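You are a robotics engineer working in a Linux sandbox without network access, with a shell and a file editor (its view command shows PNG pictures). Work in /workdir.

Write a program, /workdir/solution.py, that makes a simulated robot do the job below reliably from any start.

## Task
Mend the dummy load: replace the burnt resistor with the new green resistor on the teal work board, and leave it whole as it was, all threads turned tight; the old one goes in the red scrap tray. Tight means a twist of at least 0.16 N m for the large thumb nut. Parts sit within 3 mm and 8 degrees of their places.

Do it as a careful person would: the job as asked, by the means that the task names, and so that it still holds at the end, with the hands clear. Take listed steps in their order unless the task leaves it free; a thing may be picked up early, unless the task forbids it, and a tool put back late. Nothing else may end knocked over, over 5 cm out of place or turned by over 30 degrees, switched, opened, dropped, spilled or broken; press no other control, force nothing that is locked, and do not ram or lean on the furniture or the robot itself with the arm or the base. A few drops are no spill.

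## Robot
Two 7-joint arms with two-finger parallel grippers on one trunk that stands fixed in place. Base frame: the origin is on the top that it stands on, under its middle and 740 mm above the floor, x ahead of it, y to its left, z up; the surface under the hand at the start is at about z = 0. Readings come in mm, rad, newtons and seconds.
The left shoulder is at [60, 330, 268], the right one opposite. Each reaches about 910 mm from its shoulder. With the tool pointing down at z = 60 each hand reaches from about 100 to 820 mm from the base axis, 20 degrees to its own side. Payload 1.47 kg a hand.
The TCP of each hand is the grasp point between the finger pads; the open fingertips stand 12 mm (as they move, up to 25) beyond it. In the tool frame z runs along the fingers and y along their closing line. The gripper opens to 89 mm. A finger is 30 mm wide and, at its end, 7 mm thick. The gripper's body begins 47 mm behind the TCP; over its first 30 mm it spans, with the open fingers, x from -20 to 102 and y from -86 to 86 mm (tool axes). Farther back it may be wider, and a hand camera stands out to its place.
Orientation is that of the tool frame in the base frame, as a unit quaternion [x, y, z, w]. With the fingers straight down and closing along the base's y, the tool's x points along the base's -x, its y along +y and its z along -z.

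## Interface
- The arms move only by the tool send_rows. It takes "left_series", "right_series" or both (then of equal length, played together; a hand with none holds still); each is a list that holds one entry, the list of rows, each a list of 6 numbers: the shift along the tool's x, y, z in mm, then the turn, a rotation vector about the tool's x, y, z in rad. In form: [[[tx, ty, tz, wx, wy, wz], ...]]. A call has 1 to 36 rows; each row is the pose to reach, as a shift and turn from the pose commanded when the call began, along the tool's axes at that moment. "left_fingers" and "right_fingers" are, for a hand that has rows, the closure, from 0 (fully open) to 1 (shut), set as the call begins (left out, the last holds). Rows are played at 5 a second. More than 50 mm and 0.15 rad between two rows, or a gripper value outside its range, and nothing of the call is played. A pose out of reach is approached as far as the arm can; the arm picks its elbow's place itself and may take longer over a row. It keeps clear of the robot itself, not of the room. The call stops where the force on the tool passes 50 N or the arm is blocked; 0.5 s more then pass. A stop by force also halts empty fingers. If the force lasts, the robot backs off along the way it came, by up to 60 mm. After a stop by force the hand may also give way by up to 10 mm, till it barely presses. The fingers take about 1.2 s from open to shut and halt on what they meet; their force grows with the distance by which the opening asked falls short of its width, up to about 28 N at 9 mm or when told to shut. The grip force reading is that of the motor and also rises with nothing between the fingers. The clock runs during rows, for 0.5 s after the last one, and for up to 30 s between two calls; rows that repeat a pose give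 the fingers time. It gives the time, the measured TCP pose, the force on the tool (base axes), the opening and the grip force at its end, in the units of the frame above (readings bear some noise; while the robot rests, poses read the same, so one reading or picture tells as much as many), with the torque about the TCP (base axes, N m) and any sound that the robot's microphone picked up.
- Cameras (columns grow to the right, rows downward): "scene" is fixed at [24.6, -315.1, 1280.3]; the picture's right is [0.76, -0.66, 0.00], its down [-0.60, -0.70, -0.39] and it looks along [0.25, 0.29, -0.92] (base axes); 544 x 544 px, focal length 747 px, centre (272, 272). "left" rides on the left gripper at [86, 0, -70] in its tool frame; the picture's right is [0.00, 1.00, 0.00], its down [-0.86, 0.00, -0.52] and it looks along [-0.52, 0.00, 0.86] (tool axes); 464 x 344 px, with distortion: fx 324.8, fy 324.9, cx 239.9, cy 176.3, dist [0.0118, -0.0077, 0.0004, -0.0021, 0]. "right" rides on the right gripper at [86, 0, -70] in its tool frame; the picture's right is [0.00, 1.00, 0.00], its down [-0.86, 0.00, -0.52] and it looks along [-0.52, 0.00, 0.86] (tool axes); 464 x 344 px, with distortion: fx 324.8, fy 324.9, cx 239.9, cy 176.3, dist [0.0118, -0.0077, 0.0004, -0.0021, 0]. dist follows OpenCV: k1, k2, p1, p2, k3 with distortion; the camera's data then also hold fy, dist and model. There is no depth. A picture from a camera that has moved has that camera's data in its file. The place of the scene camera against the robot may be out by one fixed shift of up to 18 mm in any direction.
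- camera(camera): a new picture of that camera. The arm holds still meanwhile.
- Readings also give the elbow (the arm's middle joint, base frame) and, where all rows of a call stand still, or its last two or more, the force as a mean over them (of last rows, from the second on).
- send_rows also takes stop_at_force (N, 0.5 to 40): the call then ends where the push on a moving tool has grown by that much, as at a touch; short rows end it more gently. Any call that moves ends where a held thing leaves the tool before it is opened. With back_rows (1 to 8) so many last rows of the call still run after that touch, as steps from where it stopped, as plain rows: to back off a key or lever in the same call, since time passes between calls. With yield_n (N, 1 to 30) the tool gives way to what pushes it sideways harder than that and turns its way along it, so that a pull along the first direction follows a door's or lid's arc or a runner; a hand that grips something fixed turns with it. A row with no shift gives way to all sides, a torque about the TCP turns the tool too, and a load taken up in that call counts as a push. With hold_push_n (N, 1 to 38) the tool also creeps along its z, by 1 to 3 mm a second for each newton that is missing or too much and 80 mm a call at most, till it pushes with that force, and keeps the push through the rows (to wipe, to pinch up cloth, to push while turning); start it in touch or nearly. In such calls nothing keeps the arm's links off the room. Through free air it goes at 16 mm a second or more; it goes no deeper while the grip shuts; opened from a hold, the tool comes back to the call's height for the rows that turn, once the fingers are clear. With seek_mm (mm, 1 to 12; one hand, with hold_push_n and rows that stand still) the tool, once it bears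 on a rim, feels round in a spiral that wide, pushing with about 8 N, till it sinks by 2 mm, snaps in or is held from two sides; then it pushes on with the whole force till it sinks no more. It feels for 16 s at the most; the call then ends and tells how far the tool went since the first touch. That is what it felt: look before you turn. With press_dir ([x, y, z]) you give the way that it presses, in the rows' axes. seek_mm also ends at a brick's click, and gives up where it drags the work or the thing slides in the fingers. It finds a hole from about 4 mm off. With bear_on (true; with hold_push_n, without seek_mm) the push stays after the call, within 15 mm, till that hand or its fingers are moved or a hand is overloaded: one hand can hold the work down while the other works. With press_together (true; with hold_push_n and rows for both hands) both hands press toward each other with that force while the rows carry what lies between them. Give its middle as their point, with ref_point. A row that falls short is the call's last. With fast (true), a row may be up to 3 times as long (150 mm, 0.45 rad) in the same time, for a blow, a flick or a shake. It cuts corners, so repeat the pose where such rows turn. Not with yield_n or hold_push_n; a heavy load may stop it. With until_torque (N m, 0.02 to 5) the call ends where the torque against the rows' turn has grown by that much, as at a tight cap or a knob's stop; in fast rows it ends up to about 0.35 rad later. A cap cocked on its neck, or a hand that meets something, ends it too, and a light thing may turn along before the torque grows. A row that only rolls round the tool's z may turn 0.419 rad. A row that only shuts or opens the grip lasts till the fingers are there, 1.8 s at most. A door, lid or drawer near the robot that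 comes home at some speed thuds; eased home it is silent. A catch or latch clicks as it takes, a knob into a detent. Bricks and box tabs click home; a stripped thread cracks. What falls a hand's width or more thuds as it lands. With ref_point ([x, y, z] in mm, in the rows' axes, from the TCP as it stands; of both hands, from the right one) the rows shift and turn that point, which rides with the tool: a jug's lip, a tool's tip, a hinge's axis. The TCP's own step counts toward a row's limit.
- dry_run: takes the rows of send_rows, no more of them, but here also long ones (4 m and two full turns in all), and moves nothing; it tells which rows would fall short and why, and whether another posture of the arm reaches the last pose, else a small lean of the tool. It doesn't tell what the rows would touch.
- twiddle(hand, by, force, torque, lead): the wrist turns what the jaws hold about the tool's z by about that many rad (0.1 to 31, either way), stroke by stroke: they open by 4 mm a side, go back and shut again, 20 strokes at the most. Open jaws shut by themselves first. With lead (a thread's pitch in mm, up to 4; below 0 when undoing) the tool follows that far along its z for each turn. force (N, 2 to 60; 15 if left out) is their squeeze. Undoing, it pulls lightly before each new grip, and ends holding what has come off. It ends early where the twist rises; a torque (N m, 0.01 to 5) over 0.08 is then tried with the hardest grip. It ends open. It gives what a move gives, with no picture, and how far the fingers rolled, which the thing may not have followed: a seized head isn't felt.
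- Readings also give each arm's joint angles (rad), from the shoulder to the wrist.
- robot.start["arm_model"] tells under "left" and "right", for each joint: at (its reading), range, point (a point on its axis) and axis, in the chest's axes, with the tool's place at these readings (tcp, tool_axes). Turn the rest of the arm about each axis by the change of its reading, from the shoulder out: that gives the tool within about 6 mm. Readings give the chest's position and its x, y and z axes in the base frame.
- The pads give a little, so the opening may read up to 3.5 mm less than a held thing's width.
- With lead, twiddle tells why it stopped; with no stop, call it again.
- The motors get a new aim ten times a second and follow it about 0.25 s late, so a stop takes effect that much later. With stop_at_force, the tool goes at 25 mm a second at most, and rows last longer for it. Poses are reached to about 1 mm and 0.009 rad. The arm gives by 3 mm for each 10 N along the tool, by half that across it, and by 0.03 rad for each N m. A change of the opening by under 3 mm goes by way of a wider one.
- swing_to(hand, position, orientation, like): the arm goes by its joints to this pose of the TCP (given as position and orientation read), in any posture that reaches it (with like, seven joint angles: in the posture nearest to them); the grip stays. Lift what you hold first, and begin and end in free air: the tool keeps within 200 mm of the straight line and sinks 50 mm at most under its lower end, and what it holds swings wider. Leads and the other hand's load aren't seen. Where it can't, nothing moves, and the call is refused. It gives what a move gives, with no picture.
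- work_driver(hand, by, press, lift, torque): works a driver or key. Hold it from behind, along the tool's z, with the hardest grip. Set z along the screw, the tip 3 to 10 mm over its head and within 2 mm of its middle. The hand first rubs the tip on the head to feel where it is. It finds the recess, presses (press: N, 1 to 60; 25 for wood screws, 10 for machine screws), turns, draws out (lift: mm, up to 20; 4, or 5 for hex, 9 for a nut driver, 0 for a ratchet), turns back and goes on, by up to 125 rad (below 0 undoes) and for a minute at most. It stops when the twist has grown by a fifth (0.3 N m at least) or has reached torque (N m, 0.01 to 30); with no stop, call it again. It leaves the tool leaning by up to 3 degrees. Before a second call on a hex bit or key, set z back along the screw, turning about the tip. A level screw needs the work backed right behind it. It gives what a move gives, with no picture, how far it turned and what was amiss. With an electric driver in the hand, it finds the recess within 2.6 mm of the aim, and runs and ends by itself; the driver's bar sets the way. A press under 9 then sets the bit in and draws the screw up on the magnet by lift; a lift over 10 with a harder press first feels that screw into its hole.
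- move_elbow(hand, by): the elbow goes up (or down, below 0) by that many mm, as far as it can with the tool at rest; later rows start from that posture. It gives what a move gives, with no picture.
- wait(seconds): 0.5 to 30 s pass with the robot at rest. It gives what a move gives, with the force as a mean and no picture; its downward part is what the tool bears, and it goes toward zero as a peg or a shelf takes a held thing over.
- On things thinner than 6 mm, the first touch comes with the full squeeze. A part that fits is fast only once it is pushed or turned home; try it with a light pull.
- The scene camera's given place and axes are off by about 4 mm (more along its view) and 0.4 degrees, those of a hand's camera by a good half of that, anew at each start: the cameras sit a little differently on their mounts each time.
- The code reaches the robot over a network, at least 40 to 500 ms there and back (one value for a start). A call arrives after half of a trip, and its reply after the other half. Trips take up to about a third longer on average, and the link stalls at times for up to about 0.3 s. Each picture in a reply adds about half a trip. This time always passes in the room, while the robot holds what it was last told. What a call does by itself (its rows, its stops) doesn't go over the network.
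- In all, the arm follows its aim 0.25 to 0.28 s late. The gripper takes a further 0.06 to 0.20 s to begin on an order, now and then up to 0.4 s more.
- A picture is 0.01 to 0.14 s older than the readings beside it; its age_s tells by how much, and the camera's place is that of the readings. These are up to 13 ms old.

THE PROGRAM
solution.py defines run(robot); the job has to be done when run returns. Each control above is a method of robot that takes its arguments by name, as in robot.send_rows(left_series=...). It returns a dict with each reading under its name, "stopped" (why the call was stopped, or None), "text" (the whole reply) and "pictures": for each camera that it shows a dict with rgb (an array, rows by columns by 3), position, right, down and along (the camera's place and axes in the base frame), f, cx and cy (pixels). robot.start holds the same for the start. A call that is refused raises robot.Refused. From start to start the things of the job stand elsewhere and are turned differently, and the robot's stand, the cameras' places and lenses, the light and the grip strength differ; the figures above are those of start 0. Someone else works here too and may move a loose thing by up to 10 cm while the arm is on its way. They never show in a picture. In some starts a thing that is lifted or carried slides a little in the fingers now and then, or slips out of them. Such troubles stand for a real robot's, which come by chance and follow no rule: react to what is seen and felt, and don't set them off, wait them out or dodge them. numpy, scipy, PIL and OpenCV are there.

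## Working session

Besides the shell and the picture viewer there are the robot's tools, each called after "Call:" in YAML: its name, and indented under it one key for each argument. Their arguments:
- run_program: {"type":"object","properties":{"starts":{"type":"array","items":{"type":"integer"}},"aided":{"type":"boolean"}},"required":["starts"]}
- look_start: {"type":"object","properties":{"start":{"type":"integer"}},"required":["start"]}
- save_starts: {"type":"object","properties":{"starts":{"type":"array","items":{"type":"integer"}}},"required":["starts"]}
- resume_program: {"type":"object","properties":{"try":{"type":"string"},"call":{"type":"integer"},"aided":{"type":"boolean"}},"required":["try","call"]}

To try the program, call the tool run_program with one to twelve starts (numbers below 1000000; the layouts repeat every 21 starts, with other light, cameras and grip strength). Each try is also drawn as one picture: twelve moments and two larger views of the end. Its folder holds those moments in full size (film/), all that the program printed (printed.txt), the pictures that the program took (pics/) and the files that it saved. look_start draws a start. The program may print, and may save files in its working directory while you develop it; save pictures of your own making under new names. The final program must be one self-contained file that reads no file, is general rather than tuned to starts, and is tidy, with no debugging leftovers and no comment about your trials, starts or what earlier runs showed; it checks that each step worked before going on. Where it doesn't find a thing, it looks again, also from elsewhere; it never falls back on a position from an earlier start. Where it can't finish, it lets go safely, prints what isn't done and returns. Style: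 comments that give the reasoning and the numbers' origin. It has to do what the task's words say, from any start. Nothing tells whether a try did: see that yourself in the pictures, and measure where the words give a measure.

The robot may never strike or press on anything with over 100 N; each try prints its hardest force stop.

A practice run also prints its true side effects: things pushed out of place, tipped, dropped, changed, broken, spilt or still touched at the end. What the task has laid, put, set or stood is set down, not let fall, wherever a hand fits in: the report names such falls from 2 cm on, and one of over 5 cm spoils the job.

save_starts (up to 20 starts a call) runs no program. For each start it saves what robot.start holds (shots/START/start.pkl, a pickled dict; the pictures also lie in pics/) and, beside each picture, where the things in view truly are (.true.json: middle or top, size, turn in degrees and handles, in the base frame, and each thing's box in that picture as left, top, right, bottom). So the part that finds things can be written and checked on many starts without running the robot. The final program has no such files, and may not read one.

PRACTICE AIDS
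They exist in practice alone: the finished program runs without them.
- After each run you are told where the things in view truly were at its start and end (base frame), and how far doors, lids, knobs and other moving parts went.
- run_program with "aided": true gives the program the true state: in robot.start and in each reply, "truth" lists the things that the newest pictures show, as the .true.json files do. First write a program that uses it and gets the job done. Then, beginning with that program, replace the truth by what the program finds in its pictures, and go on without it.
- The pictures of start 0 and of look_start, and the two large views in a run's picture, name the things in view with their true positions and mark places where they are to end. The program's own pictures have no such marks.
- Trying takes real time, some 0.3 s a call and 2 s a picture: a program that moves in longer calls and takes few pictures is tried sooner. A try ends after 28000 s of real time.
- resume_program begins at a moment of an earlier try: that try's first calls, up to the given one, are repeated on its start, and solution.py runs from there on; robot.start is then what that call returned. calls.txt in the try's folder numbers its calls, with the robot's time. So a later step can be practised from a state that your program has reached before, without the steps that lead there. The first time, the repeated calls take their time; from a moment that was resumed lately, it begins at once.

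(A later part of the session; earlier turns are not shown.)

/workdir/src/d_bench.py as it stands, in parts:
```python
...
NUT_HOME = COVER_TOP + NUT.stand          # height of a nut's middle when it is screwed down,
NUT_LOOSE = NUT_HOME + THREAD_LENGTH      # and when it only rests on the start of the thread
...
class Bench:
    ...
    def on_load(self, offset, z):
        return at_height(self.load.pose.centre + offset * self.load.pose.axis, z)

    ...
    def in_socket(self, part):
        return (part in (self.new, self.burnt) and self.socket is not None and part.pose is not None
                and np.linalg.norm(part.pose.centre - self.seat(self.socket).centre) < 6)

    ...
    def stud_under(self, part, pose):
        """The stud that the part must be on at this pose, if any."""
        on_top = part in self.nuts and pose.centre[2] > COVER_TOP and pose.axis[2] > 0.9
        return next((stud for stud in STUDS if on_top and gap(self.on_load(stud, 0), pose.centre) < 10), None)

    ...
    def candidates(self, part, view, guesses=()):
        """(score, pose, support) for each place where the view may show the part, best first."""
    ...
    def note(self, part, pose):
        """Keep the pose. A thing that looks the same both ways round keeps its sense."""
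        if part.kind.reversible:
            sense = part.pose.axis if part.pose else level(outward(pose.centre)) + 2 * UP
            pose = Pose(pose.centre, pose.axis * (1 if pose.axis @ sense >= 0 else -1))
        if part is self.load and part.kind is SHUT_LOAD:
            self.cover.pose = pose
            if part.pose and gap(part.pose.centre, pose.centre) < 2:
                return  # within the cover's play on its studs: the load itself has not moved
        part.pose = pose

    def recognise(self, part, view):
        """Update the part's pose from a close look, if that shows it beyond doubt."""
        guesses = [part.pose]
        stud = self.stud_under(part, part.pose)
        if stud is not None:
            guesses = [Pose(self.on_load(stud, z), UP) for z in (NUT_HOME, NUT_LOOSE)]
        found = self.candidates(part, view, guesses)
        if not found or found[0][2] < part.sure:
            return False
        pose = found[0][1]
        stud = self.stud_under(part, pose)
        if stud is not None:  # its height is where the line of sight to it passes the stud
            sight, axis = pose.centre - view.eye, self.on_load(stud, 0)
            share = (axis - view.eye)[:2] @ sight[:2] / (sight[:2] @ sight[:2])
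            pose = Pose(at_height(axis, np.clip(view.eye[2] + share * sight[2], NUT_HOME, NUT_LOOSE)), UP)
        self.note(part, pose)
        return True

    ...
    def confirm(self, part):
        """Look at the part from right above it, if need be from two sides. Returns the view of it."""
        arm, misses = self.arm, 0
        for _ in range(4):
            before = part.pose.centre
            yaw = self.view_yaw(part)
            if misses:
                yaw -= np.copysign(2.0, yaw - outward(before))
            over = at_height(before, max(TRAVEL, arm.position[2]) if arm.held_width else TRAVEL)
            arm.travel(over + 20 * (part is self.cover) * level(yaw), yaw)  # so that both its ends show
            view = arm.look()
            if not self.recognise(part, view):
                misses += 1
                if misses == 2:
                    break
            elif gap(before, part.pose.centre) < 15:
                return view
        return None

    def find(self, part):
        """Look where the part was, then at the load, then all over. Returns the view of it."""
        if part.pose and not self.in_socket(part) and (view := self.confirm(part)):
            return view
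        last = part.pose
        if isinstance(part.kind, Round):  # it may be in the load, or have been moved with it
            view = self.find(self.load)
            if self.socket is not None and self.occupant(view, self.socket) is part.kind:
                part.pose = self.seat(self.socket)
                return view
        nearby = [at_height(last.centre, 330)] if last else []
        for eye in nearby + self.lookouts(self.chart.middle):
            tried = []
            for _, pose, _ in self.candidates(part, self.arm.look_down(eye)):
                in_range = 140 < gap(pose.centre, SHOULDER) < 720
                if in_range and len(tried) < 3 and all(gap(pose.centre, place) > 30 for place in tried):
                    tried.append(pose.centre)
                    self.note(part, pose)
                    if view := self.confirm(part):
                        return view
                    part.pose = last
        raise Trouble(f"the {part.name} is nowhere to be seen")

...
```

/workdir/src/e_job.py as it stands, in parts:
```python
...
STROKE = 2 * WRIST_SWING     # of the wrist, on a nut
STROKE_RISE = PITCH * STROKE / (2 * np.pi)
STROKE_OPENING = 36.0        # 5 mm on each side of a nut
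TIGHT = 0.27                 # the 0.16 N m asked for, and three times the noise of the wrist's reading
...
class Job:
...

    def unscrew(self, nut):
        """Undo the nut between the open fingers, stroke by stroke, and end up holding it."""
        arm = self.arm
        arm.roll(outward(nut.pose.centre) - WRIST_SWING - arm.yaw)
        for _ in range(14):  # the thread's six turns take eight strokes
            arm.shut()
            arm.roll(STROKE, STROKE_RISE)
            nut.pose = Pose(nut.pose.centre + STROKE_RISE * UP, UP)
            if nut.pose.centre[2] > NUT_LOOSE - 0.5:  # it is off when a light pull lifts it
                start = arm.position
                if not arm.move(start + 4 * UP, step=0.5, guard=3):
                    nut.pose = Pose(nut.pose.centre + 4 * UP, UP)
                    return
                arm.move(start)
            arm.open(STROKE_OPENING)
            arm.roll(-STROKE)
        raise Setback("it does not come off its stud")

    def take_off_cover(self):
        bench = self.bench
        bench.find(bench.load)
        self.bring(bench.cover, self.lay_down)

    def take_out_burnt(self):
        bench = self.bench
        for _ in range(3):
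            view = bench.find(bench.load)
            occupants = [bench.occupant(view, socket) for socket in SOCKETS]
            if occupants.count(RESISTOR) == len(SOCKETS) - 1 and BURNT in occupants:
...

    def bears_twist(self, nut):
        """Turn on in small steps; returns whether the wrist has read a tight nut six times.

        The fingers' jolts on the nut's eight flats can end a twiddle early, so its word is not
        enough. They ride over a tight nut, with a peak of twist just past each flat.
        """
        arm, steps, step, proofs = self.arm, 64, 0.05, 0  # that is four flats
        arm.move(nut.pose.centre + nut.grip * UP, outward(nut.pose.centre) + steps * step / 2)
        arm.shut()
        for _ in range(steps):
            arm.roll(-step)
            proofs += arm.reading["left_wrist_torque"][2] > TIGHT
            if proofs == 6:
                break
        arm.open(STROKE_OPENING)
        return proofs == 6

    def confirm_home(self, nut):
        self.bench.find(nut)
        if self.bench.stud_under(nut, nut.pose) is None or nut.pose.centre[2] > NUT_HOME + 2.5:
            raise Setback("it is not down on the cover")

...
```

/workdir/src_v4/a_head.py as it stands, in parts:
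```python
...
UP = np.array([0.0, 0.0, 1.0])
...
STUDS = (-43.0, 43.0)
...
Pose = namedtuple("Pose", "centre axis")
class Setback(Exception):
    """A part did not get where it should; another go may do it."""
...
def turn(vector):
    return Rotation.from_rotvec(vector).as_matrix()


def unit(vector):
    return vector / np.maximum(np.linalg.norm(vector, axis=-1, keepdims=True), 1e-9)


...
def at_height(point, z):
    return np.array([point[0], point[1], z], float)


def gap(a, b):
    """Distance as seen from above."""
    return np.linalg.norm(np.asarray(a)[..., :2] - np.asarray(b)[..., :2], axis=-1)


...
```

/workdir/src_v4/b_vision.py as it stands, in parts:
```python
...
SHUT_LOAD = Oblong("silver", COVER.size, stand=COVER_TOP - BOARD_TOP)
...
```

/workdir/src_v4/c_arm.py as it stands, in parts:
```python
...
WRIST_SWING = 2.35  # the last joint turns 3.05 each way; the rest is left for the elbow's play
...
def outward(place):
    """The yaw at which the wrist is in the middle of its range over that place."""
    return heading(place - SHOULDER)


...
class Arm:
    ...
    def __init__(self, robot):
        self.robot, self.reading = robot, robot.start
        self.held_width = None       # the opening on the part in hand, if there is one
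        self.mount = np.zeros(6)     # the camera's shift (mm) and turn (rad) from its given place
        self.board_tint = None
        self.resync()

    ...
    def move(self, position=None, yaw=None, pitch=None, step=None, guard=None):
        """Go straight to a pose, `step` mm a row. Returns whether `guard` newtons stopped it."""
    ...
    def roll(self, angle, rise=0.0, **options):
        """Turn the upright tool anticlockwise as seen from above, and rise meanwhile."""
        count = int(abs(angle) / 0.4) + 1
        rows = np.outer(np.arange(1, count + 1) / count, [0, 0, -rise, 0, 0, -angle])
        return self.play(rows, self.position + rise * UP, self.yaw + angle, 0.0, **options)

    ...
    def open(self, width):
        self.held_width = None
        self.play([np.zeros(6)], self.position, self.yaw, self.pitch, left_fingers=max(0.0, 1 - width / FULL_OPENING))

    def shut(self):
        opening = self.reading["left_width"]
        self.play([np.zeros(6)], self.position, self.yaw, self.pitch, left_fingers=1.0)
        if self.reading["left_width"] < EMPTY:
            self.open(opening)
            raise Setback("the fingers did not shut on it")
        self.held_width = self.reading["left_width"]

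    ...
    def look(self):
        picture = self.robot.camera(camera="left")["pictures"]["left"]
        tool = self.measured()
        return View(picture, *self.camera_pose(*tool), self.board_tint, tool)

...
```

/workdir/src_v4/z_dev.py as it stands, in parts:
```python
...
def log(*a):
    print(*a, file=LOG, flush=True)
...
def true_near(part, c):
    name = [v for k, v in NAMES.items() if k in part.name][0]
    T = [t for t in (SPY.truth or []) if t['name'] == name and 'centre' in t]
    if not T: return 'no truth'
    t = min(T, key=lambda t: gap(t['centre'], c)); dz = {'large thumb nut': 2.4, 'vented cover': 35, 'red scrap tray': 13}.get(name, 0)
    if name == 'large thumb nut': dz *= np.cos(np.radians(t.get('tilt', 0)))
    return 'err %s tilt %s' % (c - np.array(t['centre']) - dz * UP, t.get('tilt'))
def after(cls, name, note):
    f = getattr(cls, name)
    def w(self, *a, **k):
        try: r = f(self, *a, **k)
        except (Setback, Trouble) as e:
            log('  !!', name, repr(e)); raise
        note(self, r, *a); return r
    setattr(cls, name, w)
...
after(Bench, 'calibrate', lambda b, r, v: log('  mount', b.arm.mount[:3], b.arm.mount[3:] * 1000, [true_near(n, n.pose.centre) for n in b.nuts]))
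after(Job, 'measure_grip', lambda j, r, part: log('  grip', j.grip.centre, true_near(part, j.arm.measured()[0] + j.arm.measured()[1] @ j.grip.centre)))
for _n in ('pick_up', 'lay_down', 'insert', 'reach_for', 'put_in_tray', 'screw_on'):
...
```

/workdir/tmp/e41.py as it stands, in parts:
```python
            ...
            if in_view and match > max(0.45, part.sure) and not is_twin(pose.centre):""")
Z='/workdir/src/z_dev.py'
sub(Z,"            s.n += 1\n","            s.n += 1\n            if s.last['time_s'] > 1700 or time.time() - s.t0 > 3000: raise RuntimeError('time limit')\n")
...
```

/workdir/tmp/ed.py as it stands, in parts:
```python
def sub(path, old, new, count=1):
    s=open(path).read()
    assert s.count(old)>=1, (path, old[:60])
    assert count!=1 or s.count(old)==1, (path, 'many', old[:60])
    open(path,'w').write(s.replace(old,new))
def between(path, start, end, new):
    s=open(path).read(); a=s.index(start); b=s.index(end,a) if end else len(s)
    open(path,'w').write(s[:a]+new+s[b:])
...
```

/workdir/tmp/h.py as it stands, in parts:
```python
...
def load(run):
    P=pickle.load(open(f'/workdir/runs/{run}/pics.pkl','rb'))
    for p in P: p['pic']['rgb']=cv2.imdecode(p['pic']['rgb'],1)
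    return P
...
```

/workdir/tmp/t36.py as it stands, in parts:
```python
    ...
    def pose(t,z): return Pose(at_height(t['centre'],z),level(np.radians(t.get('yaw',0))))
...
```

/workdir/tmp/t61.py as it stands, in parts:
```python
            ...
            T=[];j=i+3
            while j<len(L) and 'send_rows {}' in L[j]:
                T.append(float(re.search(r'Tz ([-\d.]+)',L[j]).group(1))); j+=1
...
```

```bash
cd /workdir && grep -n "!!\|^== " runs/028_start59/log.txt | sed -n '8,40p'; f() { cut -c1-250 | grep -v "swing_to\|wait " | sed 's/send_rows //; s/q3 [-0-9.]* q7 [-0-9.]* //; s/stopped in row \([0-9]*\) (left hand): the force on the tool changed.*/STOP \1/'; }; n=$(grep -n -m1 "held thing left" runs/028_start59/log.txt | cut -d: -f1); awk '/pick_up burnt/{c++} c>=1' runs/028_start59/log.txt | head -120 | f
```

```text
193:== t315 pick_up second nut
209:== t340 lay_down second nut
227:== t361 reach_for cover
230:== t365 pick_up cover
246:== t389 lay_down cover
260:== t408 reach_for burnt resistor
263:== t412 pick_up burnt resistor
265:  !! put_in_tray Setback('it slipped out of the fingers')
359:  !! reach_for Setback('the fingers could not get round it')
360:  !! reach_for Setback('the fingers could not get round it')
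361:  !! pick_up Setback('the fingers could not get round it')
403:  !! reach_for Setback('the fingers could not get round it')
404:  !! reach_for Setback('the fingers could not get round it')
405:  !! pick_up Setback('the fingers could not get round it')
441:  !! reach_for Setback('the fingers could not get round it')
442:  !! reach_for Setback('the fingers could not get round it')
443:  !! pick_up Setback('the fingers could not get round it')
485:  !! reach_for Setback('the fingers could not get round it')
486:  !! reach_for Setback('the fingers could not get round it')
487:  !! pick_up Setback('the fingers could not get round it')
532:  !! reach_for Setback('the fingers could not get round it')
533:  !! reach_for Setback('the fingers could not get round it')
534:  !! pick_up Setback('the fingers could not get round it')
578:== t941 reach_for burnt resistor
581:== t946 pick_up burnt resistor
608:== t981 put_in_tray burnt resistor
626:== t1002 reach_for new resistor
629:== t1006 pick_up new resistor
642:== t1022 insert new resistor
662:== t1045 reach_for cover
665:== t1049 pick_up cover
686:== t1077 insert cover
706:== t1102 reach_for first nut
== t412 pick_up burnt resistor
#234 t413.2 {} p [364.1  11.1 211.5] yaw -90 F [0.5 0.4 1.1] Tz 0.0 w 0.0 ['heard: thud']
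  !! put_in_tray Setback('it slipped out of the fingers')
#235 t414.1 {} p [364.5  11.1 212.1] yaw -90 F [0.5 0.3 0.6] Tz 0.0 w 0.0 ['stopped in row 1 (left hand): the held thing left the tool; the commanded pose is now the measured one']
#237 t416.8 {} p [364.7  10.6 213.2] yaw -90 F [0.4 0.1 0.7] Tz 0.0 w 0.0 
#239 t420.3 {} p [358.8 130.1 327.7] yaw -34 F [ 0.7 -0.3 -0.5] Tz -0.01 w 0.0 
#241 t423.4 {} p [364.6  35.2 215.4] yaw 0 F [-0.2  0.1  0.1] Tz -0.04 w 0.0 
PIC 30 take_out_burnt>find>find>confirm
  cand dummy load [('0.95/0.81', [363.6, 35.9, 33.0], [0.0, 1.0, 0.0]), ('0.95/0.81', [363.6, 35.9, 33.0], [-0.0, -1.0, 0.0])] err [ -0.4   7.9 -31. ] tilt 0
#243 t425.4 {} p [326.8  11.8 224.7] yaw 0 F [1.  0.8 0.7] Tz 0.0 w 0.0 
PIC 31 take_out_burnt>find>look_down
  cand burnt resistor [] 
#245 t428.1 {} p [319.  186.8 344.7] yaw 0 F [-0.1  0.   0.2] Tz 0.02 w 0.0 
PIC 32 take_out_burnt>find>look_down
  cand burnt resistor [('0.78/0.76', [543.0, 236.4, 9.3], [-0.74, 0.67, 0.0]), ('0.78/0.76', [543.0, 236.4, 9.3], [0.74, -0.67, 0.0]), ('0.61/0.81', [535.9, 230.7, 33.1], [-0.76, 0.42, 0.5])] err [ 3.   1.4 -8.7] tilt 100
#248 t431.9 {} p [543.2 234.8 215.3] yaw -27 F [-0.5  0.  -0.6] Tz -0.03 w 0.0 
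PIC 33 take_out_burnt>find>confirm
  cand burnt resistor [('0.81/0.57', [359.2, 437.0, 9.3], [0.62, 0.78, -0.0]), ('0.81/0.57', [359.2, 437.0, 9.3], [-0.62, -0.78, 0.0]), ('0.81/0.45', [540.3, 234.9, 9.3], [-0.79, 0.61, 0.0])] err [-180.8  202.    -8.7] tilt 100
#251 t436.5 {} p [359.  438.4 214.7] yaw 66 F [ 0.6 -0.3 -0.1] Tz 0.02 w 0.0 
PIC 34 take_out_burnt>find>confirm
  cand burnt resistor [('0.76/0.20', [354.5, 438.7, 9.3], [0.69, 0.72, -0.0])] err [-185.5  203.7   -8.7] tilt 100
#254 t442.5 {} p [358.1 436.2 214.1] yaw -48 F [-0.8 -0.4  0.4] Tz 0.0 w 0.0 
PIC 35 take_out_burnt>find>confirm
  cand burnt resistor [('0.60/0.15', [352.8, 436.4, 18.4], [0.74, 0.67, -0.05])] no truth
#256 t447.0 {} p [317.6  39.5 345.4] yaw -0 F [-0.9  0.  -0.7] Tz 0.0 w 0.0 
PIC 36 take_out_burnt>find>look_down
  cand burnt resistor [('0.90/0.46', [540.9, -113.4, 9.3], [0.0, 1.0, 0.0]), ('0.90/0.46', [540.9, -113.4, 9.3], [-0.0, -1.0, 0.0]), ('0.71/0.49', [541.6, -112.1, 5.6], [-0.05, 0.98, 0.2])] err [   0.9 -348.4   -8.7] tilt 100
#265 t452.2 {} p [ 541.3 -114.7  214.5] yaw -0 F [ 0.  -0.4 -0.2] Tz 0.01 w 0.0 
PIC 37 take_out_burnt>find>confirm
  cand burnt resistor [('0.98/0.45', [542.5, -111.9, 9.3], [0.04, 1.0, 0.0]), ('0.77/0.32', [540.4, -112.0, 1.4], [0.06, 1.0, 0.06]), ('0.00/0.00', [601.7, -258.9, 32.4], [-0.5, 0.01, 0.87])] no truth
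#268 t457.0 {} p [ 541.5 -113.9  216.4] yaw -66 F [ 0.1 -0.5 -0.2] Tz -0.02 w 0.0 
PIC 38 take_out_burnt>find>confirm
  cand burnt resistor [('0.96/0.46', [542.7, -113.3, 9.3], [0.05, 1.0, 0.0]), ('0.74/0.42', [542.9, -116.2, 12.9], [0.05, 1.0, 0.06])] err [   2.7 -348.3   -8.7] tilt 100
#270 t461.6 {} p [ 319.9 -110.4  346.3] yaw 0 F [-0.5 -0.3  0.7] Tz 0.02 w 0.0 
PIC 39 take_out_burnt>find>look_down
  cand burnt resistor [('0.93/0.36', [541.2, -116.0, 9.3], [0.0, 1.0, 0.0]), ('0.93/0.36', [541.2, -116.0, 9.3], [-0.0, -1.0, 0.0]), ('0.72/0.43', [541.6, -116.2, 8.4], [0.03, 1.0, -0.04])] no truth
#279 t467.0 {} p [ 540.7 -115.2  214.4] yaw -0 F [ 0.2 -0.3  0.4] Tz -0.02 w 0.0 
PIC 40 take_out_burnt>find>confirm
  cand burnt resistor [('0.75/0.66', [344.3, -144.3, 29.8], [-0.74, 0.05, 0.67]), ('0.74/0.65', [341.8, -144.5, 27.1], [-0.74, 0.05, 0.67]), ('0.74/0.65', [341.8, -144.5, 27.1], [-0.74, 0.05, 0.67])] no truth
#282 t471.0 {} p [ 343.5 -143.3  215.9] yaw 11 F [ 0.3 -0.3  1. ] Tz 0.03 w 0.0 
PIC 41 take_out_burnt>find>confirm
  cand burnt resistor [('0.69/0.64', [157.0, -214.5, 31.3], [-0.71, -0.23, 0.67]), ('1.11/0.35', [163.7, -212.2, 32.0], [0.0, 0.0, 1.0]), ('1.12/0.32', [164.2, -212.0, 32.0], [0.0, 0.0, 1.0])] no truth
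#285 t477.3 {} p [ 176.4 -206.7  215.5] yaw -131 F [0.2 0.1 0.6] Tz 0.01 w 0.0 ['left hand out of reach, approached as far as the arm can: row 19 (row 19: the arm would meet the other arm; short by 9.0 mm and 0.14 rad)']
PIC 42 take_out_burnt>find>confirm
  cand burnt resistor [('0.62/0.78', [324.9, -96.1, 49.0], [0.42, 0.41, 0.81]), ('0.64/0.66', [334.7, -87.6, 33.5], [0.5, 0.54, 0.67]), ('0.64/0.66', [334.7, -87.6, 33.5], [0.5, 0.54, 0.67])] no truth
#289 t482.2 {} p [325.4 -95.9 215. ] yaw -135 F [0.8 0.1 0. ] Tz -0.04 w 0.0 
PIC 43 take_out_burnt>find>confirm
  cand burnt resistor [('0.65/0.61', [485.4, 5.6, 41.4], [0.43, 0.25, 0.87]), ('0.96/0.38', [500.8, 15.4, 18.3], [0.84, 0.55, 0.0]), ('0.96/0.38', [500.8, 15.4, 18.3], [-0.84, -0.55, 0.0])] no truth
#291 t487.4 {} p [ 460.6 -190.3  344.6] yaw 0 F [ 0.3 -1.6 -0.7] Tz 0.0 w 0.0 
PIC 44 take_out_burnt>find>look_down
  cand burnt resistor [] 
#293 t490.6 {} p [459.2  40.6 344.6] yaw 0 F [ 0.6 -0.7 -0.2] Tz 0.0 w 0.0 
PIC 45 take_out_burnt>find>look_down
  cand burnt resistor [('0.77/0.62', [547.5, 233.6, 9.3], [-0.76, 0.65, 0.0]), ('0.77/0.62', [547.5, 233.6, 9.3], [0.76, -0.65, 0.0]), ('0.60/0.74', [542.6, 224.3, 33.1], [0.49, -0.71, 0.5])] err [ 7.5 -1.4 -8.7] tilt 100
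#296 t495.0 {} p [547.3 233.6 212.6] yaw -26 F [ 0.2  0.1 -0.5] Tz 0.01 w 0.0 
PIC 46 take_out_burnt>find>confirm
  cand burnt resistor [('0.76/0.59', [546.2, 229.8, 9.3], [-0.78, 0.62, 0.0])] err [ 6.2 -5.2 -8.7] tilt 100
#299 t498.5 {'left_fingers': np.float64(0.36)} p [547.1 233.3 212.6] yaw -26 F [-0.3 -0.3  0.9] Tz 0.0 w 56.2 
#300 t501.2 {} p [523.1 244.6 213.7] yaw -24 F [ 0.7 -0.3  0.2] Tz 0.0 w 56.2 
#301 t508.2 {'stop_at_force': 6} p [523.2 245.6  68.9] yaw -24 F [1.  0.2 0.2] Tz -0.05 w 56.2 ["STOP 5
#303 t510.2 {} p [524.8 245.8 213.5] yaw -23 F [-0.7 -1.   0. ] Tz 0.0 w 56.2 
#304 t513.1 {} p [391.3 234.  213.2] yaw -1 F [-0.8  0.6  0.6] Tz -0.01 w 56.2 
PIC 47 take_out_burnt>pick_up>reach_for>take_stock>find>confirm
  cand cover [('1.27/1.00', [371.1, 234.2, 79.0], [1.0, -0.01, 0.0]), ('1.27/1.00', [371.1, 234.2, 79.0], [-1.0, 0.01, 0.0])] err [0.1 0.2 0. ] tilt 0
#307 t516.0 {} p [546.2 230.7 213.8] yaw -23 F [-0.3  0.3  0.4] Tz -0.01 w 56.2 
PIC 48 take_out_burnt>pick_up>reach_for>find>confirm
  cand burnt resistor [('0.75/0.50', [546.0, 230.0, 9.3], [-0.79, 0.62, 0.0])] err [ 6.  -5.  -8.7] tilt 100
#310 t521.6 {} p [546.  229.3 214.4] yaw 91 F [-0.2 -0.7  0.4] Tz -0.03 w 56.2 
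PIC 49 take_out_burnt>pick_up>reach_for>find>confirm
  cand burnt resistor [('0.63/0.76', [539.4, 235.0, 18.3], [-0.83, 0.55, 0.0]), ('0.63/0.76', [539.4, 235.0, 18.3], [0.83, -0.55, 0.0]), ('0.78/0.59', [538.3, 232.7, 9.3], [-0.84, 0.54, 0.0])] err [-0.6 -0.   0.3] tilt 100
#313 t524.7 {'left_fingers': np.float64(0.54)} p [545.9 229.4 214.1] yaw 91 F [-0.9 -0.3  0.2] Tz 0.0 w 40.4 
#314 t529.1 {} p [521.  247.1 214. ] yaw -34 F [ 0.1  0.3 -0.7] Tz 0.02 w 40.4 
#315 t536.0 {'stop_at_force': 6} p [521.5 246.1  64. ] yaw -34 F [ 0.3 -0.7 -0.3] Tz -0.02 w 40.4 
PIC 50 take_out_burnt>pick_up>reach_for>stays
  cand burnt resistor [('0.67/0.57', [540.0, 235.1, 15.4], [-0.78, 0.61, 0.13]), ('0.66/0.39', [539.0, 235.7, 18.3], [-0.78, 0.62, 0.0])] err [ 0.   0.1 -2.6] tilt 100
#318 t539.1 {} p [519.5 246.5 214.2] yaw -34 F [0.8 0.7 0.8] Tz -0.01 w 40.4 
#319 t541.2 {} p [541.3 235.4 214.3] yaw -23 F [-0.2 -0.1 -0.3] Tz 0.02 w 40.4 
PIC 51 take_out_burnt>pick_up>reach_for>find>confirm
  cand burnt resistor [('0.64/0.72', [539.0, 235.7, 15.4], [-0.8, 0.58, 0.13]), ('0.86/0.47', [374.0, 246.8, 111.4], [0.49, -0.11, 0.87]), ('0.86/0.47', [374.3, 246.8, 111.4], [0.49, -0.11, 0.87])] err [-1.   0.7 -2.6] tilt 100
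#322 t544.0 {'left_fingers': np.float64(0.54)} p [541.2 235.4 214.3] yaw -23 F [ 0.7  0.2 -0.4] Tz -0.02 w 40.4 
#323 t546.0 {} p [515.  252.  213.4] yaw -36 F [ 0.1  0.2 -0.2] Tz 0.01 w 40.4 
#324 t552.9 {'stop_at_force': 6} p [514.4 253.   65.4] yaw -36 F [ 0.6 -0.2 -0.1] Tz 0.03 w 40.4 
PIC 52 take_out_burnt>pick_up>reach_for>stays
  cand burnt resistor [('0.67/0.58', [540.5, 235.0, 12.7], [-0.78, 0.62, 0.07]), ('0.68/0.39', [539.9, 235.1, 15.4], [-0.78, 0.61, 0.13])] err [ 0.5 -0.  -5.3] tilt 100
#326 t555.0 {'stop_at_force': 6} p [515.5 252.4  54.6] yaw -36 F [ 1.2 -0.5  0.5] Tz 0.01 w 40.4 ["STOP 1
#328 t557.1 {} p [515.8 254.  215.7] yaw -36 F [-0.4  0.7  0.1] Tz 0.02 w 40.4 
#329 t559.7 {} p [391.1 234.9 216.1] yaw -0 F [-0.5  0.6 -0.8] Tz -0.01 w 40.4 
PIC 53 take_out_burnt>pick_up>reach_for>take_stock>find>confirm
  cand cover [('1.27/1.00', [370.4, 234.4, 79.0], [1.0, -0.01, 0.0]), ('1.27/1.00', [370.4, 234.4, 79.0], [-1.0, 0.01, 0.0])] err [-0.6  0.4  0. ] tilt 0
#332 t562.4 {} p [539.2 235.7 216.5] yaw -23 F [0.4 0.3 0.9] Tz -0.01 w 40.4 
PIC 54 take_out_burnt>pick_up>reach_for>find>confirm
  cand burnt resistor [('0.63/0.58', [538.5, 236.3, 12.7], [-0.8, 0.6, 0.07])] err [-1.5  1.3 -5.3] tilt 101
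  !! reach_for Setback('the fingers could not get round it')
  !! reach_for Setback('the fingers could not get round it')
  !! pick_up Setback('the fingers could not get round it')
#334 t566.3 {} p [359.2 131.5 329.2] yaw -34 F [0.  0.3 0.3] Tz -0.01 w 40.4 
#337 t572.6 {} p [537.5 236.5 214.2] yaw -22 F [-0.4  0.   1. ] Tz 0.01 w 40.4 
PIC 55 take_out_burnt>find>confirm
  cand burnt resistor [('0.65/0.58', [538.3, 235.3, 12.7], [-0.81, 0.58, 0.07])] err [-1.7  0.3 -5.3] tilt 101
#340 t575.8 {'left_fingers': np.float64(0.37)} p [537.4 236.  214. ] yaw -22 F [ 0.5 -0.5  0.5] Tz 0.0 w 56.5 
#341 t578.3 {} p [509.6 251.5 215.7] yaw -21 F [ 0.9 -0.6  0.7] Tz 0.0 w 56.5 
#342 t585.1 {'stop_at_force': 6} p [509.9 250.8  71.3] yaw -21 F [-0.5  0.4  0.2] Tz -0.01 w 56.5 ["STOP 5
#344 t587.1 {} p [507.5 251.7 216.6] yaw -21 F [-0.2  0.6  0.1] Tz -0.05 w 56.5 
#345 t589.9 {} p [390.5 233.3 215.9] yaw -1 F [0. 0. 0.] Tz -0.02 w 56.5 
PIC 56 take_out_burnt>pick_up>reach_for>take_stock>find>confirm
  cand cover [('1.27/1.00', [370.3, 234.8, 79.0], [1.0, -0.01, 0.0]), ('1.27/1.00', [370.3, 234.8, 79.0], [-1.0, 0.01, 0.0])] err [ 0.3 -0.2  0. ] tilt 0
#348 t592.9 {} p [538.6 236.  215.6] yaw -36 F [-0.3 -0.5  0.5] Tz 0.0 w 56.5 
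PIC 57 take_out_burnt>pick_up>reach_for>find>confirm
  cand burnt resistor [('0.66/0.58', [537.9, 236.0, 12.7], [-0.8, 0.6, 0.07])] err [-2.1  1.  -5.3] tilt 101
#351 t596.3 {'left_fingers': np.float64(0.54)} p [538.3 236.1 215.5] yaw -36 F [-0.1  1.  -0.8] Tz 0.0 w 40.1 
#352 t598.4 {} p [514.3 253.3 215.6] yaw -37 F [-0.7  0.3  0.1] Tz 0.02 w 40.1 
#353 t605.4 {'stop_at_force': 6} p [514.2 252.6  61.5] yaw -37 F [ 0.4  0.3 -0.6] Tz -0.02 w 40.1 
PIC 58 take_out_burnt>pick_up>reach_for>stays
  cand burnt resistor [('0.68/0.59', [540.8, 234.9, 12.7], [-0.78, 0.63, 0.07]), ('0.55/0.20', [532.8, 241.4, 41.4], [0.32, 0.39, 0.87]), ('0.59/0.15', [532.4, 246.8, 41.4], [0.48, 0.13, 0.87])] err [ 0.8 -0.1 -5.3] tilt 101
#355 t607.5 {'stop_at_force': 6} p [515.6 252.6  54.9] yaw -37 F [ 0.7 -0.7  2. ] Tz 0.01 w 40.1 ["STOP 1
```

```bash
cd /workdir && cp -r src src_v5 && cat > tmp/e62.py <<'EOF'
from ed import *
between(J, '    def unscrew(self, nut):', '    def take_off_cover', '''    def unscrew(self, nut):
        """Undo the nut between the open fingers, stroke by stroke, and end up holding it."""
        arm = self.arm
        for _ in range(14):  # the thread's six turns take nine strokes
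            arm.roll(outward(nut.pose.centre) - WRIST_SWING - arm.yaw)
            arm.shut()
            arm.roll(STROKE, STROKE_RISE)
            nut.pose = Pose(nut.pose.centre + STROKE_RISE * UP, UP)
            if nut.pose.centre[2] > NUT_LOOSE + 0.5 and self.lifts(nut):
                return
            arm.open(STROKE_OPENING)
        raise Setback("it does not come off its stud")

    def lifts(self, nut):
        """Whether a light pull lifts the nut. A thread holds back with over 2 N for each mm.

        Only the downward force counts: a free nut may rub on its stud just as hard sideways.
        """
        arm, start = self.arm, self.arm.position
        for height in (2, 4):
            arm.move(start + height * UP)
            if arm.reading["left_wrist_force"][2] < -3:
                arm.move(start)
                return False
        nut.pose = Pose(nut.pose.centre + height * UP, UP)
        return True

''')
between(J, '    def bears_twist(self, nut):', '    def confirm_home', '''    def bears_twist(self, nut):
        """Turn on in small steps; returns whether the wrist has read a tight nut three times.

        The fingers' jolts on the nut's eight flats can end a twiddle early, so its word is not
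        enough. They ride over a tight nut, with a peak of twist just past each flat. The hand
        rests while it reads tight, for at about 0.5 N m the whole load begins to turn.
        """
        arm, steps, step = self.arm, 90, 0.035  # that is four flats
        arm.move(nut.pose.centre + nut.grip * UP, outward(nut.pose.centre) + steps * step / 2)
        arm.shut()
        tight, proofs = False, 0
        for _ in range(steps):
            arm.roll(0.0 if tight else -step)
            tight = arm.reading["left_wrist_torque"][2] > TIGHT
            proofs += tight
            if proofs == 3:
                break
        arm.open(STROKE_OPENING)
        return proofs == 3

''')
sub(C, '''            self.held_width = None
            raise Setback("it slipped out of the fingers")''', '''            self.open(self.held_width)
            raise Setback("it slipped out of the fingers")''')
between(D, '        if part is self.load and part.kind is SHUT_LOAD:', '    def recognise', '''        if part is self.load and part.kind is SHUT_LOAD:
            self.cover.pose = pose
            if part.pose and max(gap(pose.centre + stud * pose.axis, self.on_load(stud, 0)) for stud in STUDS) < 2:
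                return  # within the cover's play on its studs: the load itself has not moved
        riders = [(nut, self.stud_under(nut, nut.pose)) for nut in self.nuts if part is self.load and nut.pose]
        part.pose = pose
        for nut, stud in riders:
            if stud is not None:
                nut.pose = Pose(self.on_load(stud, nut.pose.centre[2]), UP)

''')
sub(D, '''            elif gap(before, part.pose.centre) < 15:
                return view
        return None

''', '''            elif gap(before, part.pose.centre) < 15:
                if self.stud_under(part, part.pose) is not None:
                    self.follow_stud(part, view)
                return view
        return None

    def follow_stud(self, nut, view):
        """Place a nut on its stud by a second view: twisting it may turn the load about the other stud."""
        arm, stud = self.arm, self.stud_under(nut, nut.pose)
        arm.move(yaw=arm.yaw - np.copysign(WRIST_SWING, arm.yaw - outward(nut.pose.centre)))
        normals, levels = [], []
        for view in (view, arm.look()):
            seen = [pose.centre for _, pose, support in self.candidates(nut, view, [nut.pose])
                    if support >= nut.sure and self.stud_under(nut, pose) == stud]
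            if not seen:
                return
            normals.append(np.cross(np.eye(3), unit(seen[0] - view.eye)))  # of planes through its line of sight
            levels.append(normals[-1] @ view.eye)
        place = np.linalg.lstsq(np.vstack(normals), np.hstack(levels), rcond=None)[0]
        nut.pose = Pose(at_height(place, np.clip(place[2], NUT_HOME, NUT_LOOSE)), UP)
        place = at_height(place, self.load.pose.centre[2])
        axis = unit(stud * (place - self.on_load(-stud, place[2])))
        self.load.pose = Pose(place - stud * axis, axis)

''')
sub(D, '''        if part.pose and not self.in_socket(part) and (view := self.confirm(part)):
            return view
''', '''        if part.pose and not self.in_socket(part):
            stud, view = self.stud_under(part, part.pose), self.confirm(part)
            if view and stud in (None, self.stud_under(part, part.pose)):
                return view
''')
sub('/workdir/src/z_dev.py', "after(Job, 'measure_grip'", "after(Bench, 'follow_stud', lambda b, r, part, v: log('  follow', part.pose.centre, true_near(part, part.pose.centre), b.load.pose.centre, b.load.pose.axis.round(3).tolist()))\nafter(Job, 'measure_grip'")
EOF
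cd tmp && python3 e62.py && cd .. && ./build.sh z_dev.py && awk 'length>120' src/[a-e]_*.py; sed -n '/    def find(self, part)/,/raise Trouble/p' src/d_bench.py
```

```text
1754 ../solution.py
    def find(self, part):
        """Look where the part was, then at the load, then all over. Returns the view of it."""
        if part.pose and not self.in_socket(part):
            stud, view = self.stud_under(part, part.pose), self.confirm(part)
            if view and stud in (None, self.stud_under(part, part.pose)):
                return view
        last = part.pose
        if isinstance(part.kind, Round):  # it may be in the load, or have been moved with it
            view = self.find(self.load)
            if self.socket is not None and self.occupant(view, self.socket) is part.kind:
                part.pose = self.seat(self.socket)
                return view
        nearby = [at_height(last.centre, 330)] if last else []
        for eye in nearby + self.lookouts(self.chart.middle):
            tried = []
            for _, pose, _ in self.candidates(part, self.arm.look_down(eye)):
                in_range = 140 < gap(pose.centre, SHOULDER) < 720
                if in_range and len(tried) < 3 and all(gap(pose.centre, place) > 30 for place in tried):
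                    tried.append(pose.centre)
                    self.note(part, pose)
                    if view := self.confirm(part):
                        return view
                    part.pose = last
        raise Trouble(f"the {part.name} is nowhere to be seen")
```

```bash
cd /workdir && ls && wc -l src/*.py solution.py && cat build.sh && ls runs | tail -20
```

```text
build.sh
pics
runs
shots
solution.py
src
src_v1
src_v2
src_v3
src_v4
src_v5
start0
tmp
    87 src/a_head.py
   467 src/b_vision.py
   215 src/c_arm.py
   522 src/d_bench.py
   389 src/e_job.py
    47 src/x_drop.py
     9 src/x_dry.py
    16 src/x_loose.py
    34 src/x_reach.py
    19 src/x_torque.py
    74 src/z_dev.py
  1754 solution.py
  3633 total
#!/bin/bash
# build.sh [extra files in src]
cd /workdir/src; cat a_head.py b_vision.py c_arm.py d_bench.py e_job.py "$@" > ../solution.py; python3 -c "
import ast;ast.parse(open('/workdir/solution.py').read())" && wc -l ../solution.py
027_start65
027_start67
027_start68
027_start70
027_start79
028_start121
028_start44
028_start46
028_start48
028_start51
028_start53
028_start55
028_start57
028_start59
028_start63
028_start70
028_start79
029_start63
030_start63
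031_start63
```

```bash
cd /workdir && cat src/a_head.py src/c_arm.py
```

```text
"""Mend the dummy load: swap its burnt resistor for the new one and close it up again.

The left arm does the work, guided by its own camera; the right one is parked.
    1. Survey the board, and calibrate the hand camera on the load's two thumb nuts.
    2. Undo both nuts, lift off the cover, and lay them on free spots of the board.
    3. Tell the burnt resistor by its colour, pull it, and stand it in the scrap tray.
    4. Plug in the new one, put the cover back, run both nuts down and measure them tight.
Things get moved and grips can slip, so every part is looked at again until the fingers shut on
it, and is measured in the hand before it is fitted. One that is lost is sought anew, and stood
up if it has fallen over.

Units are mm, rad, N and N m; places are in the base frame. Sizes and heights were measured on
the parts; where the parts stand is always taken from the pictures.
"""
import contextlib
import functools
import itertools
from collections import namedtuple

import cv2
import numpy as np
from scipy.optimize import least_squares
from scipy.spatial.transform import Rotation

UP = np.array([0.0, 0.0, 1.0])

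# Heights above the table top.
BOARD_TOP = 9.0
TRAY_FLOOR = 13.0
BASE_TOP = 33.0       # the load's black base: resistors and cover stand on it
SOCKET_RIM = 45.0
COVER_TOP = 103.0
STUD_TIP = 119.0

# The load's plan: offsets along its length from its middle.
BASE_SIZE = (180.0, 76.0)
PLUG = 16.0           # stands out at one end
STUDS = (-43.0, 43.0)
SOCKETS = (-62.0, -24.0, 24.0, 62.0)
THREAD_LENGTH = 6.0   # a nut rises this far before it comes off, by 1 mm a turn
PITCH = 1.0

# A part's middle, and its axis (round parts) or its long direction (oblong ones).
Pose = namedtuple("Pose", "centre axis")


class Setback(Exception):
    """A part did not get where it should; another go may do it."""


class Trouble(Exception):
    """A step cannot be finished."""


def turn(vector):
    return Rotation.from_rotvec(vector).as_matrix()


def unit(vector):
    return vector / np.maximum(np.linalg.norm(vector, axis=-1, keepdims=True), 1e-9)


def heading(vector):
    return np.arctan2(vector[1], vector[0])


def tilt_of(axis):
    return np.arccos(np.clip(axis[2], -1, 1))


def level(angle):
    """The level unit vector of that heading."""
    return np.array([np.cos(angle), np.sin(angle), 0.0])


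def at_height(point, z):
    return np.array([point[0], point[1], z], float)


def gap(a, b):
    """Distance as seen from above."""
    return np.linalg.norm(np.asarray(a)[..., :2] - np.asarray(b)[..., :2], axis=-1)


def wrap(angle):
    return (angle + np.pi) % (2 * np.pi) - np.pi



# ---------------------------------------------------------------------------------------------
# The arm. Yaw is the heading of the tool's x, the camera's side; at pitch 0 it points down.
# ---------------------------------------------------------------------------------------------

SHOULDER = np.array([60.0, 330.0, 268.0])
FULL_OPENING = 89.0
EMPTY = 8.0         # fingers that shut further hold nothing: no part is that thin
TRAVEL = 215.0      # the empty hand moves about at this height, well over the studs
WRIST_SWING = 2.35  # the last joint turns 3.05 each way; the rest is left for the elbow's play
WRIST_BACK = 247.0  # from the TCP to the wrist,
WRIST_RANGE = (170.0, 650.0)  # which can be this far from the shoulder, as seen from above

# The hand camera in the tool frame, as the robot's description gives it.
CAMERA_PLACE = np.array([86.0, 0.0, -70.0])
CAMERA_TILT = np.arctan2(0.5171, 0.8559)
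CAMERA_AXES = turn([0, -CAMERA_TILT, 0]) @ np.array([[0, -1, 0], [1, 0, 0], [0, 0, 1]])


def tool_axes(yaw, pitch=0.0):
    return turn(yaw * UP) @ np.diag([1.0, -1.0, -1.0]) @ turn([0, pitch, 0])


def outward(place):
    """The yaw at which the wrist is in the middle of its range over that place."""
    return heading(place - SHOULDER)


def within_wrist(yaw, place):
    """Of the yaws that give this heading, the one that the wrist can reach there."""
    return outward(place) + wrap(yaw - outward(place))


def easy_yaw(yaw, place):
    """The nearest yaw that leaves the wrist some play there."""
    return np.clip(yaw, outward(place) - WRIST_SWING, outward(place) + WRIST_SWING)


def nearest_yaw(line, place):
    """Of the two yaws along a line of that heading, the one that is easier on the wrist."""
    return outward(place) + wrap(2 * (line - outward(place))) / 2


def park_right_arm(robot):
    """Stand the right arm up at its own side, out of the way of the left one and the cameras."""
    angles = [0.8, 0.1, -0.75, 0.9, 0.0, 1.7, -2.5]  # these hold its hand some 600 mm over the table
    model = robot.start["arm_model"]["right"]
    axes, shift = np.eye(3), np.array(robot.start["chest position"], float)
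    for axis, point, now, then in zip(model["axis"], model["point"], model["at"], angles):
        joint = turn(unit(np.array(axis)) * (then - now))
        axes, shift = axes @ joint, shift + axes @ (point - joint @ point)
    orientation = Rotation.from_matrix(axes @ np.array(model["tool_axes"]).T).as_quat()
    robot.swing_to(hand="right", position=(axes @ model["tcp"] + shift).tolist(),
                   orientation=orientation.tolist(), like=angles)


class Arm:
    """The left arm and its camera.

    Rows count from the pose last commanded, and each move lands about 0.6 mm off it at random.
    So that pose is tracked here; taking it from the readings would add these errors up.
    """

    def __init__(self, robot):
        self.robot, self.reading = robot, robot.start
        self.held_width = None       # the opening on the part in hand, if there is one
        self.mount = np.zeros(6)     # the camera's shift (mm) and turn (rad) from its given place
        self.board_tint = None
        self.resync()

    def measured(self):
        return (np.array(self.reading["left_position"]),
                Rotation.from_quat(self.reading["left_orientation"]).as_matrix())

    def resync(self):
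        """After most stops the robot's aim is wherever the tool got to."""
        self.position, axes = self.measured()
        rough = outward(self.position) + self.reading["left_joint angles"][6]
        self.yaw = rough + wrap(heading(axes[:, 1]) + np.pi / 2 - rough)
        self.pitch = np.arctan2(axes[2, 0], -axes[2, 2])
        self.adrift = True  # any sideways lean of that aim goes untracked

    def swing(self, position, yaw, pitch, like):
        orientation = Rotation.from_matrix(tool_axes(yaw, pitch)).as_quat()
        self.reading = self.robot.swing_to(hand="left", position=position.tolist(),
                                           orientation=orientation.tolist(), like=[float(a) for a in like])
        self.position, self.yaw, self.pitch, self.adrift = position, yaw, pitch, False

    def get_ready(self):
        """Take the posture, elbow up and wrist centred, from which rows reach the whole board."""
        place = SHOULDER + [300, -200, 60]
        if self.position[2] < TRAVEL + 60:  # a swing may sink and stray, so it only starts from high up
            self.travel(place, outward(place))
        self.swing(place, outward(place), 0.0, [-outward(place), -0.3, 0, 2.2, 0, 1.3, 0])

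    def aim(self):
        return np.r_[self.position, self.yaw, self.pitch]

    def rows_through(self, aims):
        back = tool_axes(self.yaw, self.pitch).T
        return [np.r_[back @ (aim[:3] - self.position), Rotation.from_matrix(back @ tool_axes(*aim[3:])).as_rotvec()]
                for aim in aims]

    def reaches(self, position, yaw, pitch):
        """Whether the arm can travel over that pose and come down to it."""
        over = np.r_[at_height(position, TRAVEL), yaw, pitch]
        rows = self.rows_through([*np.linspace(self.aim(), over, 7)[1:], np.r_[position, yaw, pitch]])
        return "every row is in reach" in self.robot.dry_run(left_series=[np.array(rows).tolist()])["text"]

    def play(self, rows, position, yaw, pitch, **options):
        """Send rows that end at that pose. Returns whether a touch or a twist stopped them."""
        self.reading = self.robot.send_rows(left_series=[np.asarray(rows, float).tolist()], **options)
        stopped, reached = self.reading["stopped"], self.measured()[0]
        if stopped and "row's line" in stopped:
            way = position - self.position
            share = np.clip((reached - self.position) @ way / max(way @ way, 1e-6), 0, 1)
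            self.position = self.position + share * way
        elif stopped or np.linalg.norm(reached - position) > 8:
            self.resync()
        else:
            self.position, self.yaw, self.pitch = position, yaw, pitch
        expected = stopped and ("row's line" in stopped or "until_torque" in options)
        if stopped and not expected:
            self.reading = self.robot.wait(seconds=1.0)  # let emptied fingers close before judging
        if self.held_width and self.reading["left_width"] < EMPTY:
            self.open(self.held_width)
            raise Setback("it slipped out of the fingers")
        if stopped and not expected:
            raise Setback(stopped)
        return bool(stopped)

    def move(self, position=None, yaw=None, pitch=None, step=None, guard=None):
        """Go straight to a pose, `step` mm a row. Returns whether `guard` newtons stopped it."""
        start = self.aim()
        goal = np.r_[self.position if position is None else position,
                     self.yaw if yaw is None else yaw, self.pitch if pitch is None else pitch]
        way = goal - start
        length, angle = np.linalg.norm(way[:3]), np.linalg.norm(way[3:])
        step = step or (30 if self.held_width else 45)
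        count = int(max(1, np.ceil(length / step), np.ceil(angle / 0.14)))
        if count > 33 or angle > 3:  # too many rows for one call, or a turn that is ambiguous
            middle = start + way / 2
            return (self.move(middle[:3], *middle[3:], step, guard)
                    or self.move(goal[:3], *goal[3:], step, guard))
        easing = [1 - 0.25 / count] if length / count > 15 else []
        rows = self.rows_through([start + share * way for share in [*np.arange(1, count) / count, *easing, 1, 1]])
        return self.play(rows, goal[:3], *goal[3:], **({"stop_at_force": guard} if guard else {}))

    def roll(self, angle, rise=0.0, **options):
        """Turn the upright tool anticlockwise as seen from above, and rise meanwhile."""
        count = int(abs(angle) / 0.4) + 1
        rows = np.outer(np.arange(1, count + 1) / count, [0, 0, -rise, 0, 0, -angle])
        return self.play(rows, self.position + rise * UP, self.yaw + angle, 0.0, **options)

    def rise(self, height=TRAVEL):
        if self.position[2] < height - 1:
            self.move(at_height(self.position, height))

    def travel(self, position, yaw, pitch=0.0):
        """Rise first, and then go across."""
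        self.rise(min(position[2], TRAVEL))
        if self.adrift:  # a swing to the same pose makes the aim known again
            with contextlib.suppress(self.robot.Refused):
                self.swing(self.position, self.yaw, self.pitch, self.reading["left_joint angles"])
        if not np.allclose(self.aim(), np.r_[position, yaw, pitch], atol=0.002):
            self.move(position, yaw, pitch)

    def open(self, width):
        self.held_width = None
        self.play([np.zeros(6)], self.position, self.yaw, self.pitch, left_fingers=max(0.0, 1 - width / FULL_OPENING))

    def shut(self):
        opening = self.reading["left_width"]
        self.play([np.zeros(6)], self.position, self.yaw, self.pitch, left_fingers=1.0)
        if self.reading["left_width"] < EMPTY:
            self.open(opening)
            raise Setback("the fingers did not shut on it")
        self.held_width = self.reading["left_width"]

    def twiddle(self, **options):
        self.reading = self.robot.twiddle(hand="left", **options)
        self.resync()

    def camera_pose(self, position, axes):
        """From the tool's pose: the place that comes with a picture is 2 mm out in the base frame."""
        return position + axes @ (CAMERA_PLACE + self.mount[:3]), axes @ turn(self.mount[3:]) @ CAMERA_AXES

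    def look(self):
        picture = self.robot.camera(camera="left")["pictures"]["left"]
        tool = self.measured()
        return View(picture, *self.camera_pose(*tool), self.board_tint, tool)

    def look_down(self, eye, yaw=0.0):
        """A picture from that place, with the camera pointing straight down."""
        self.travel(eye - tool_axes(yaw, CAMERA_TILT) @ CAMERA_PLACE, yaw, CAMERA_TILT)
        return self.look()

    def calibrate(self, marks, spots):
        """Find the camera's true mount from (view, number, pixel) sightings of fixed spots.

        The spots' heights are known; their rough places are refined with it and returned.
        """
        def misses(x):
            self.mount = x[:6]
            spots[:, :2] = x[6:].reshape(-1, 2)
            for view, _, _ in marks:
                view.eye, view.axes = self.camera_pose(*view.tool)
            seen = [view.project(spots[number]) - pixel for view, number, pixel in marks]
            # Outlines are good to 0.3 px; the mount is given to about 2.5 mm and 0.005 rad.
            return np.r_[np.ravel(seen) / 0.3, x[:3] / 2.5, x[3:6] / 0.005]

        start = np.r_[np.zeros(6), spots[:, :2].ravel()]
        misses(least_squares(misses, start, x_scale="jac", loss="soft_l1", f_scale=3).x)
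        return spots
```

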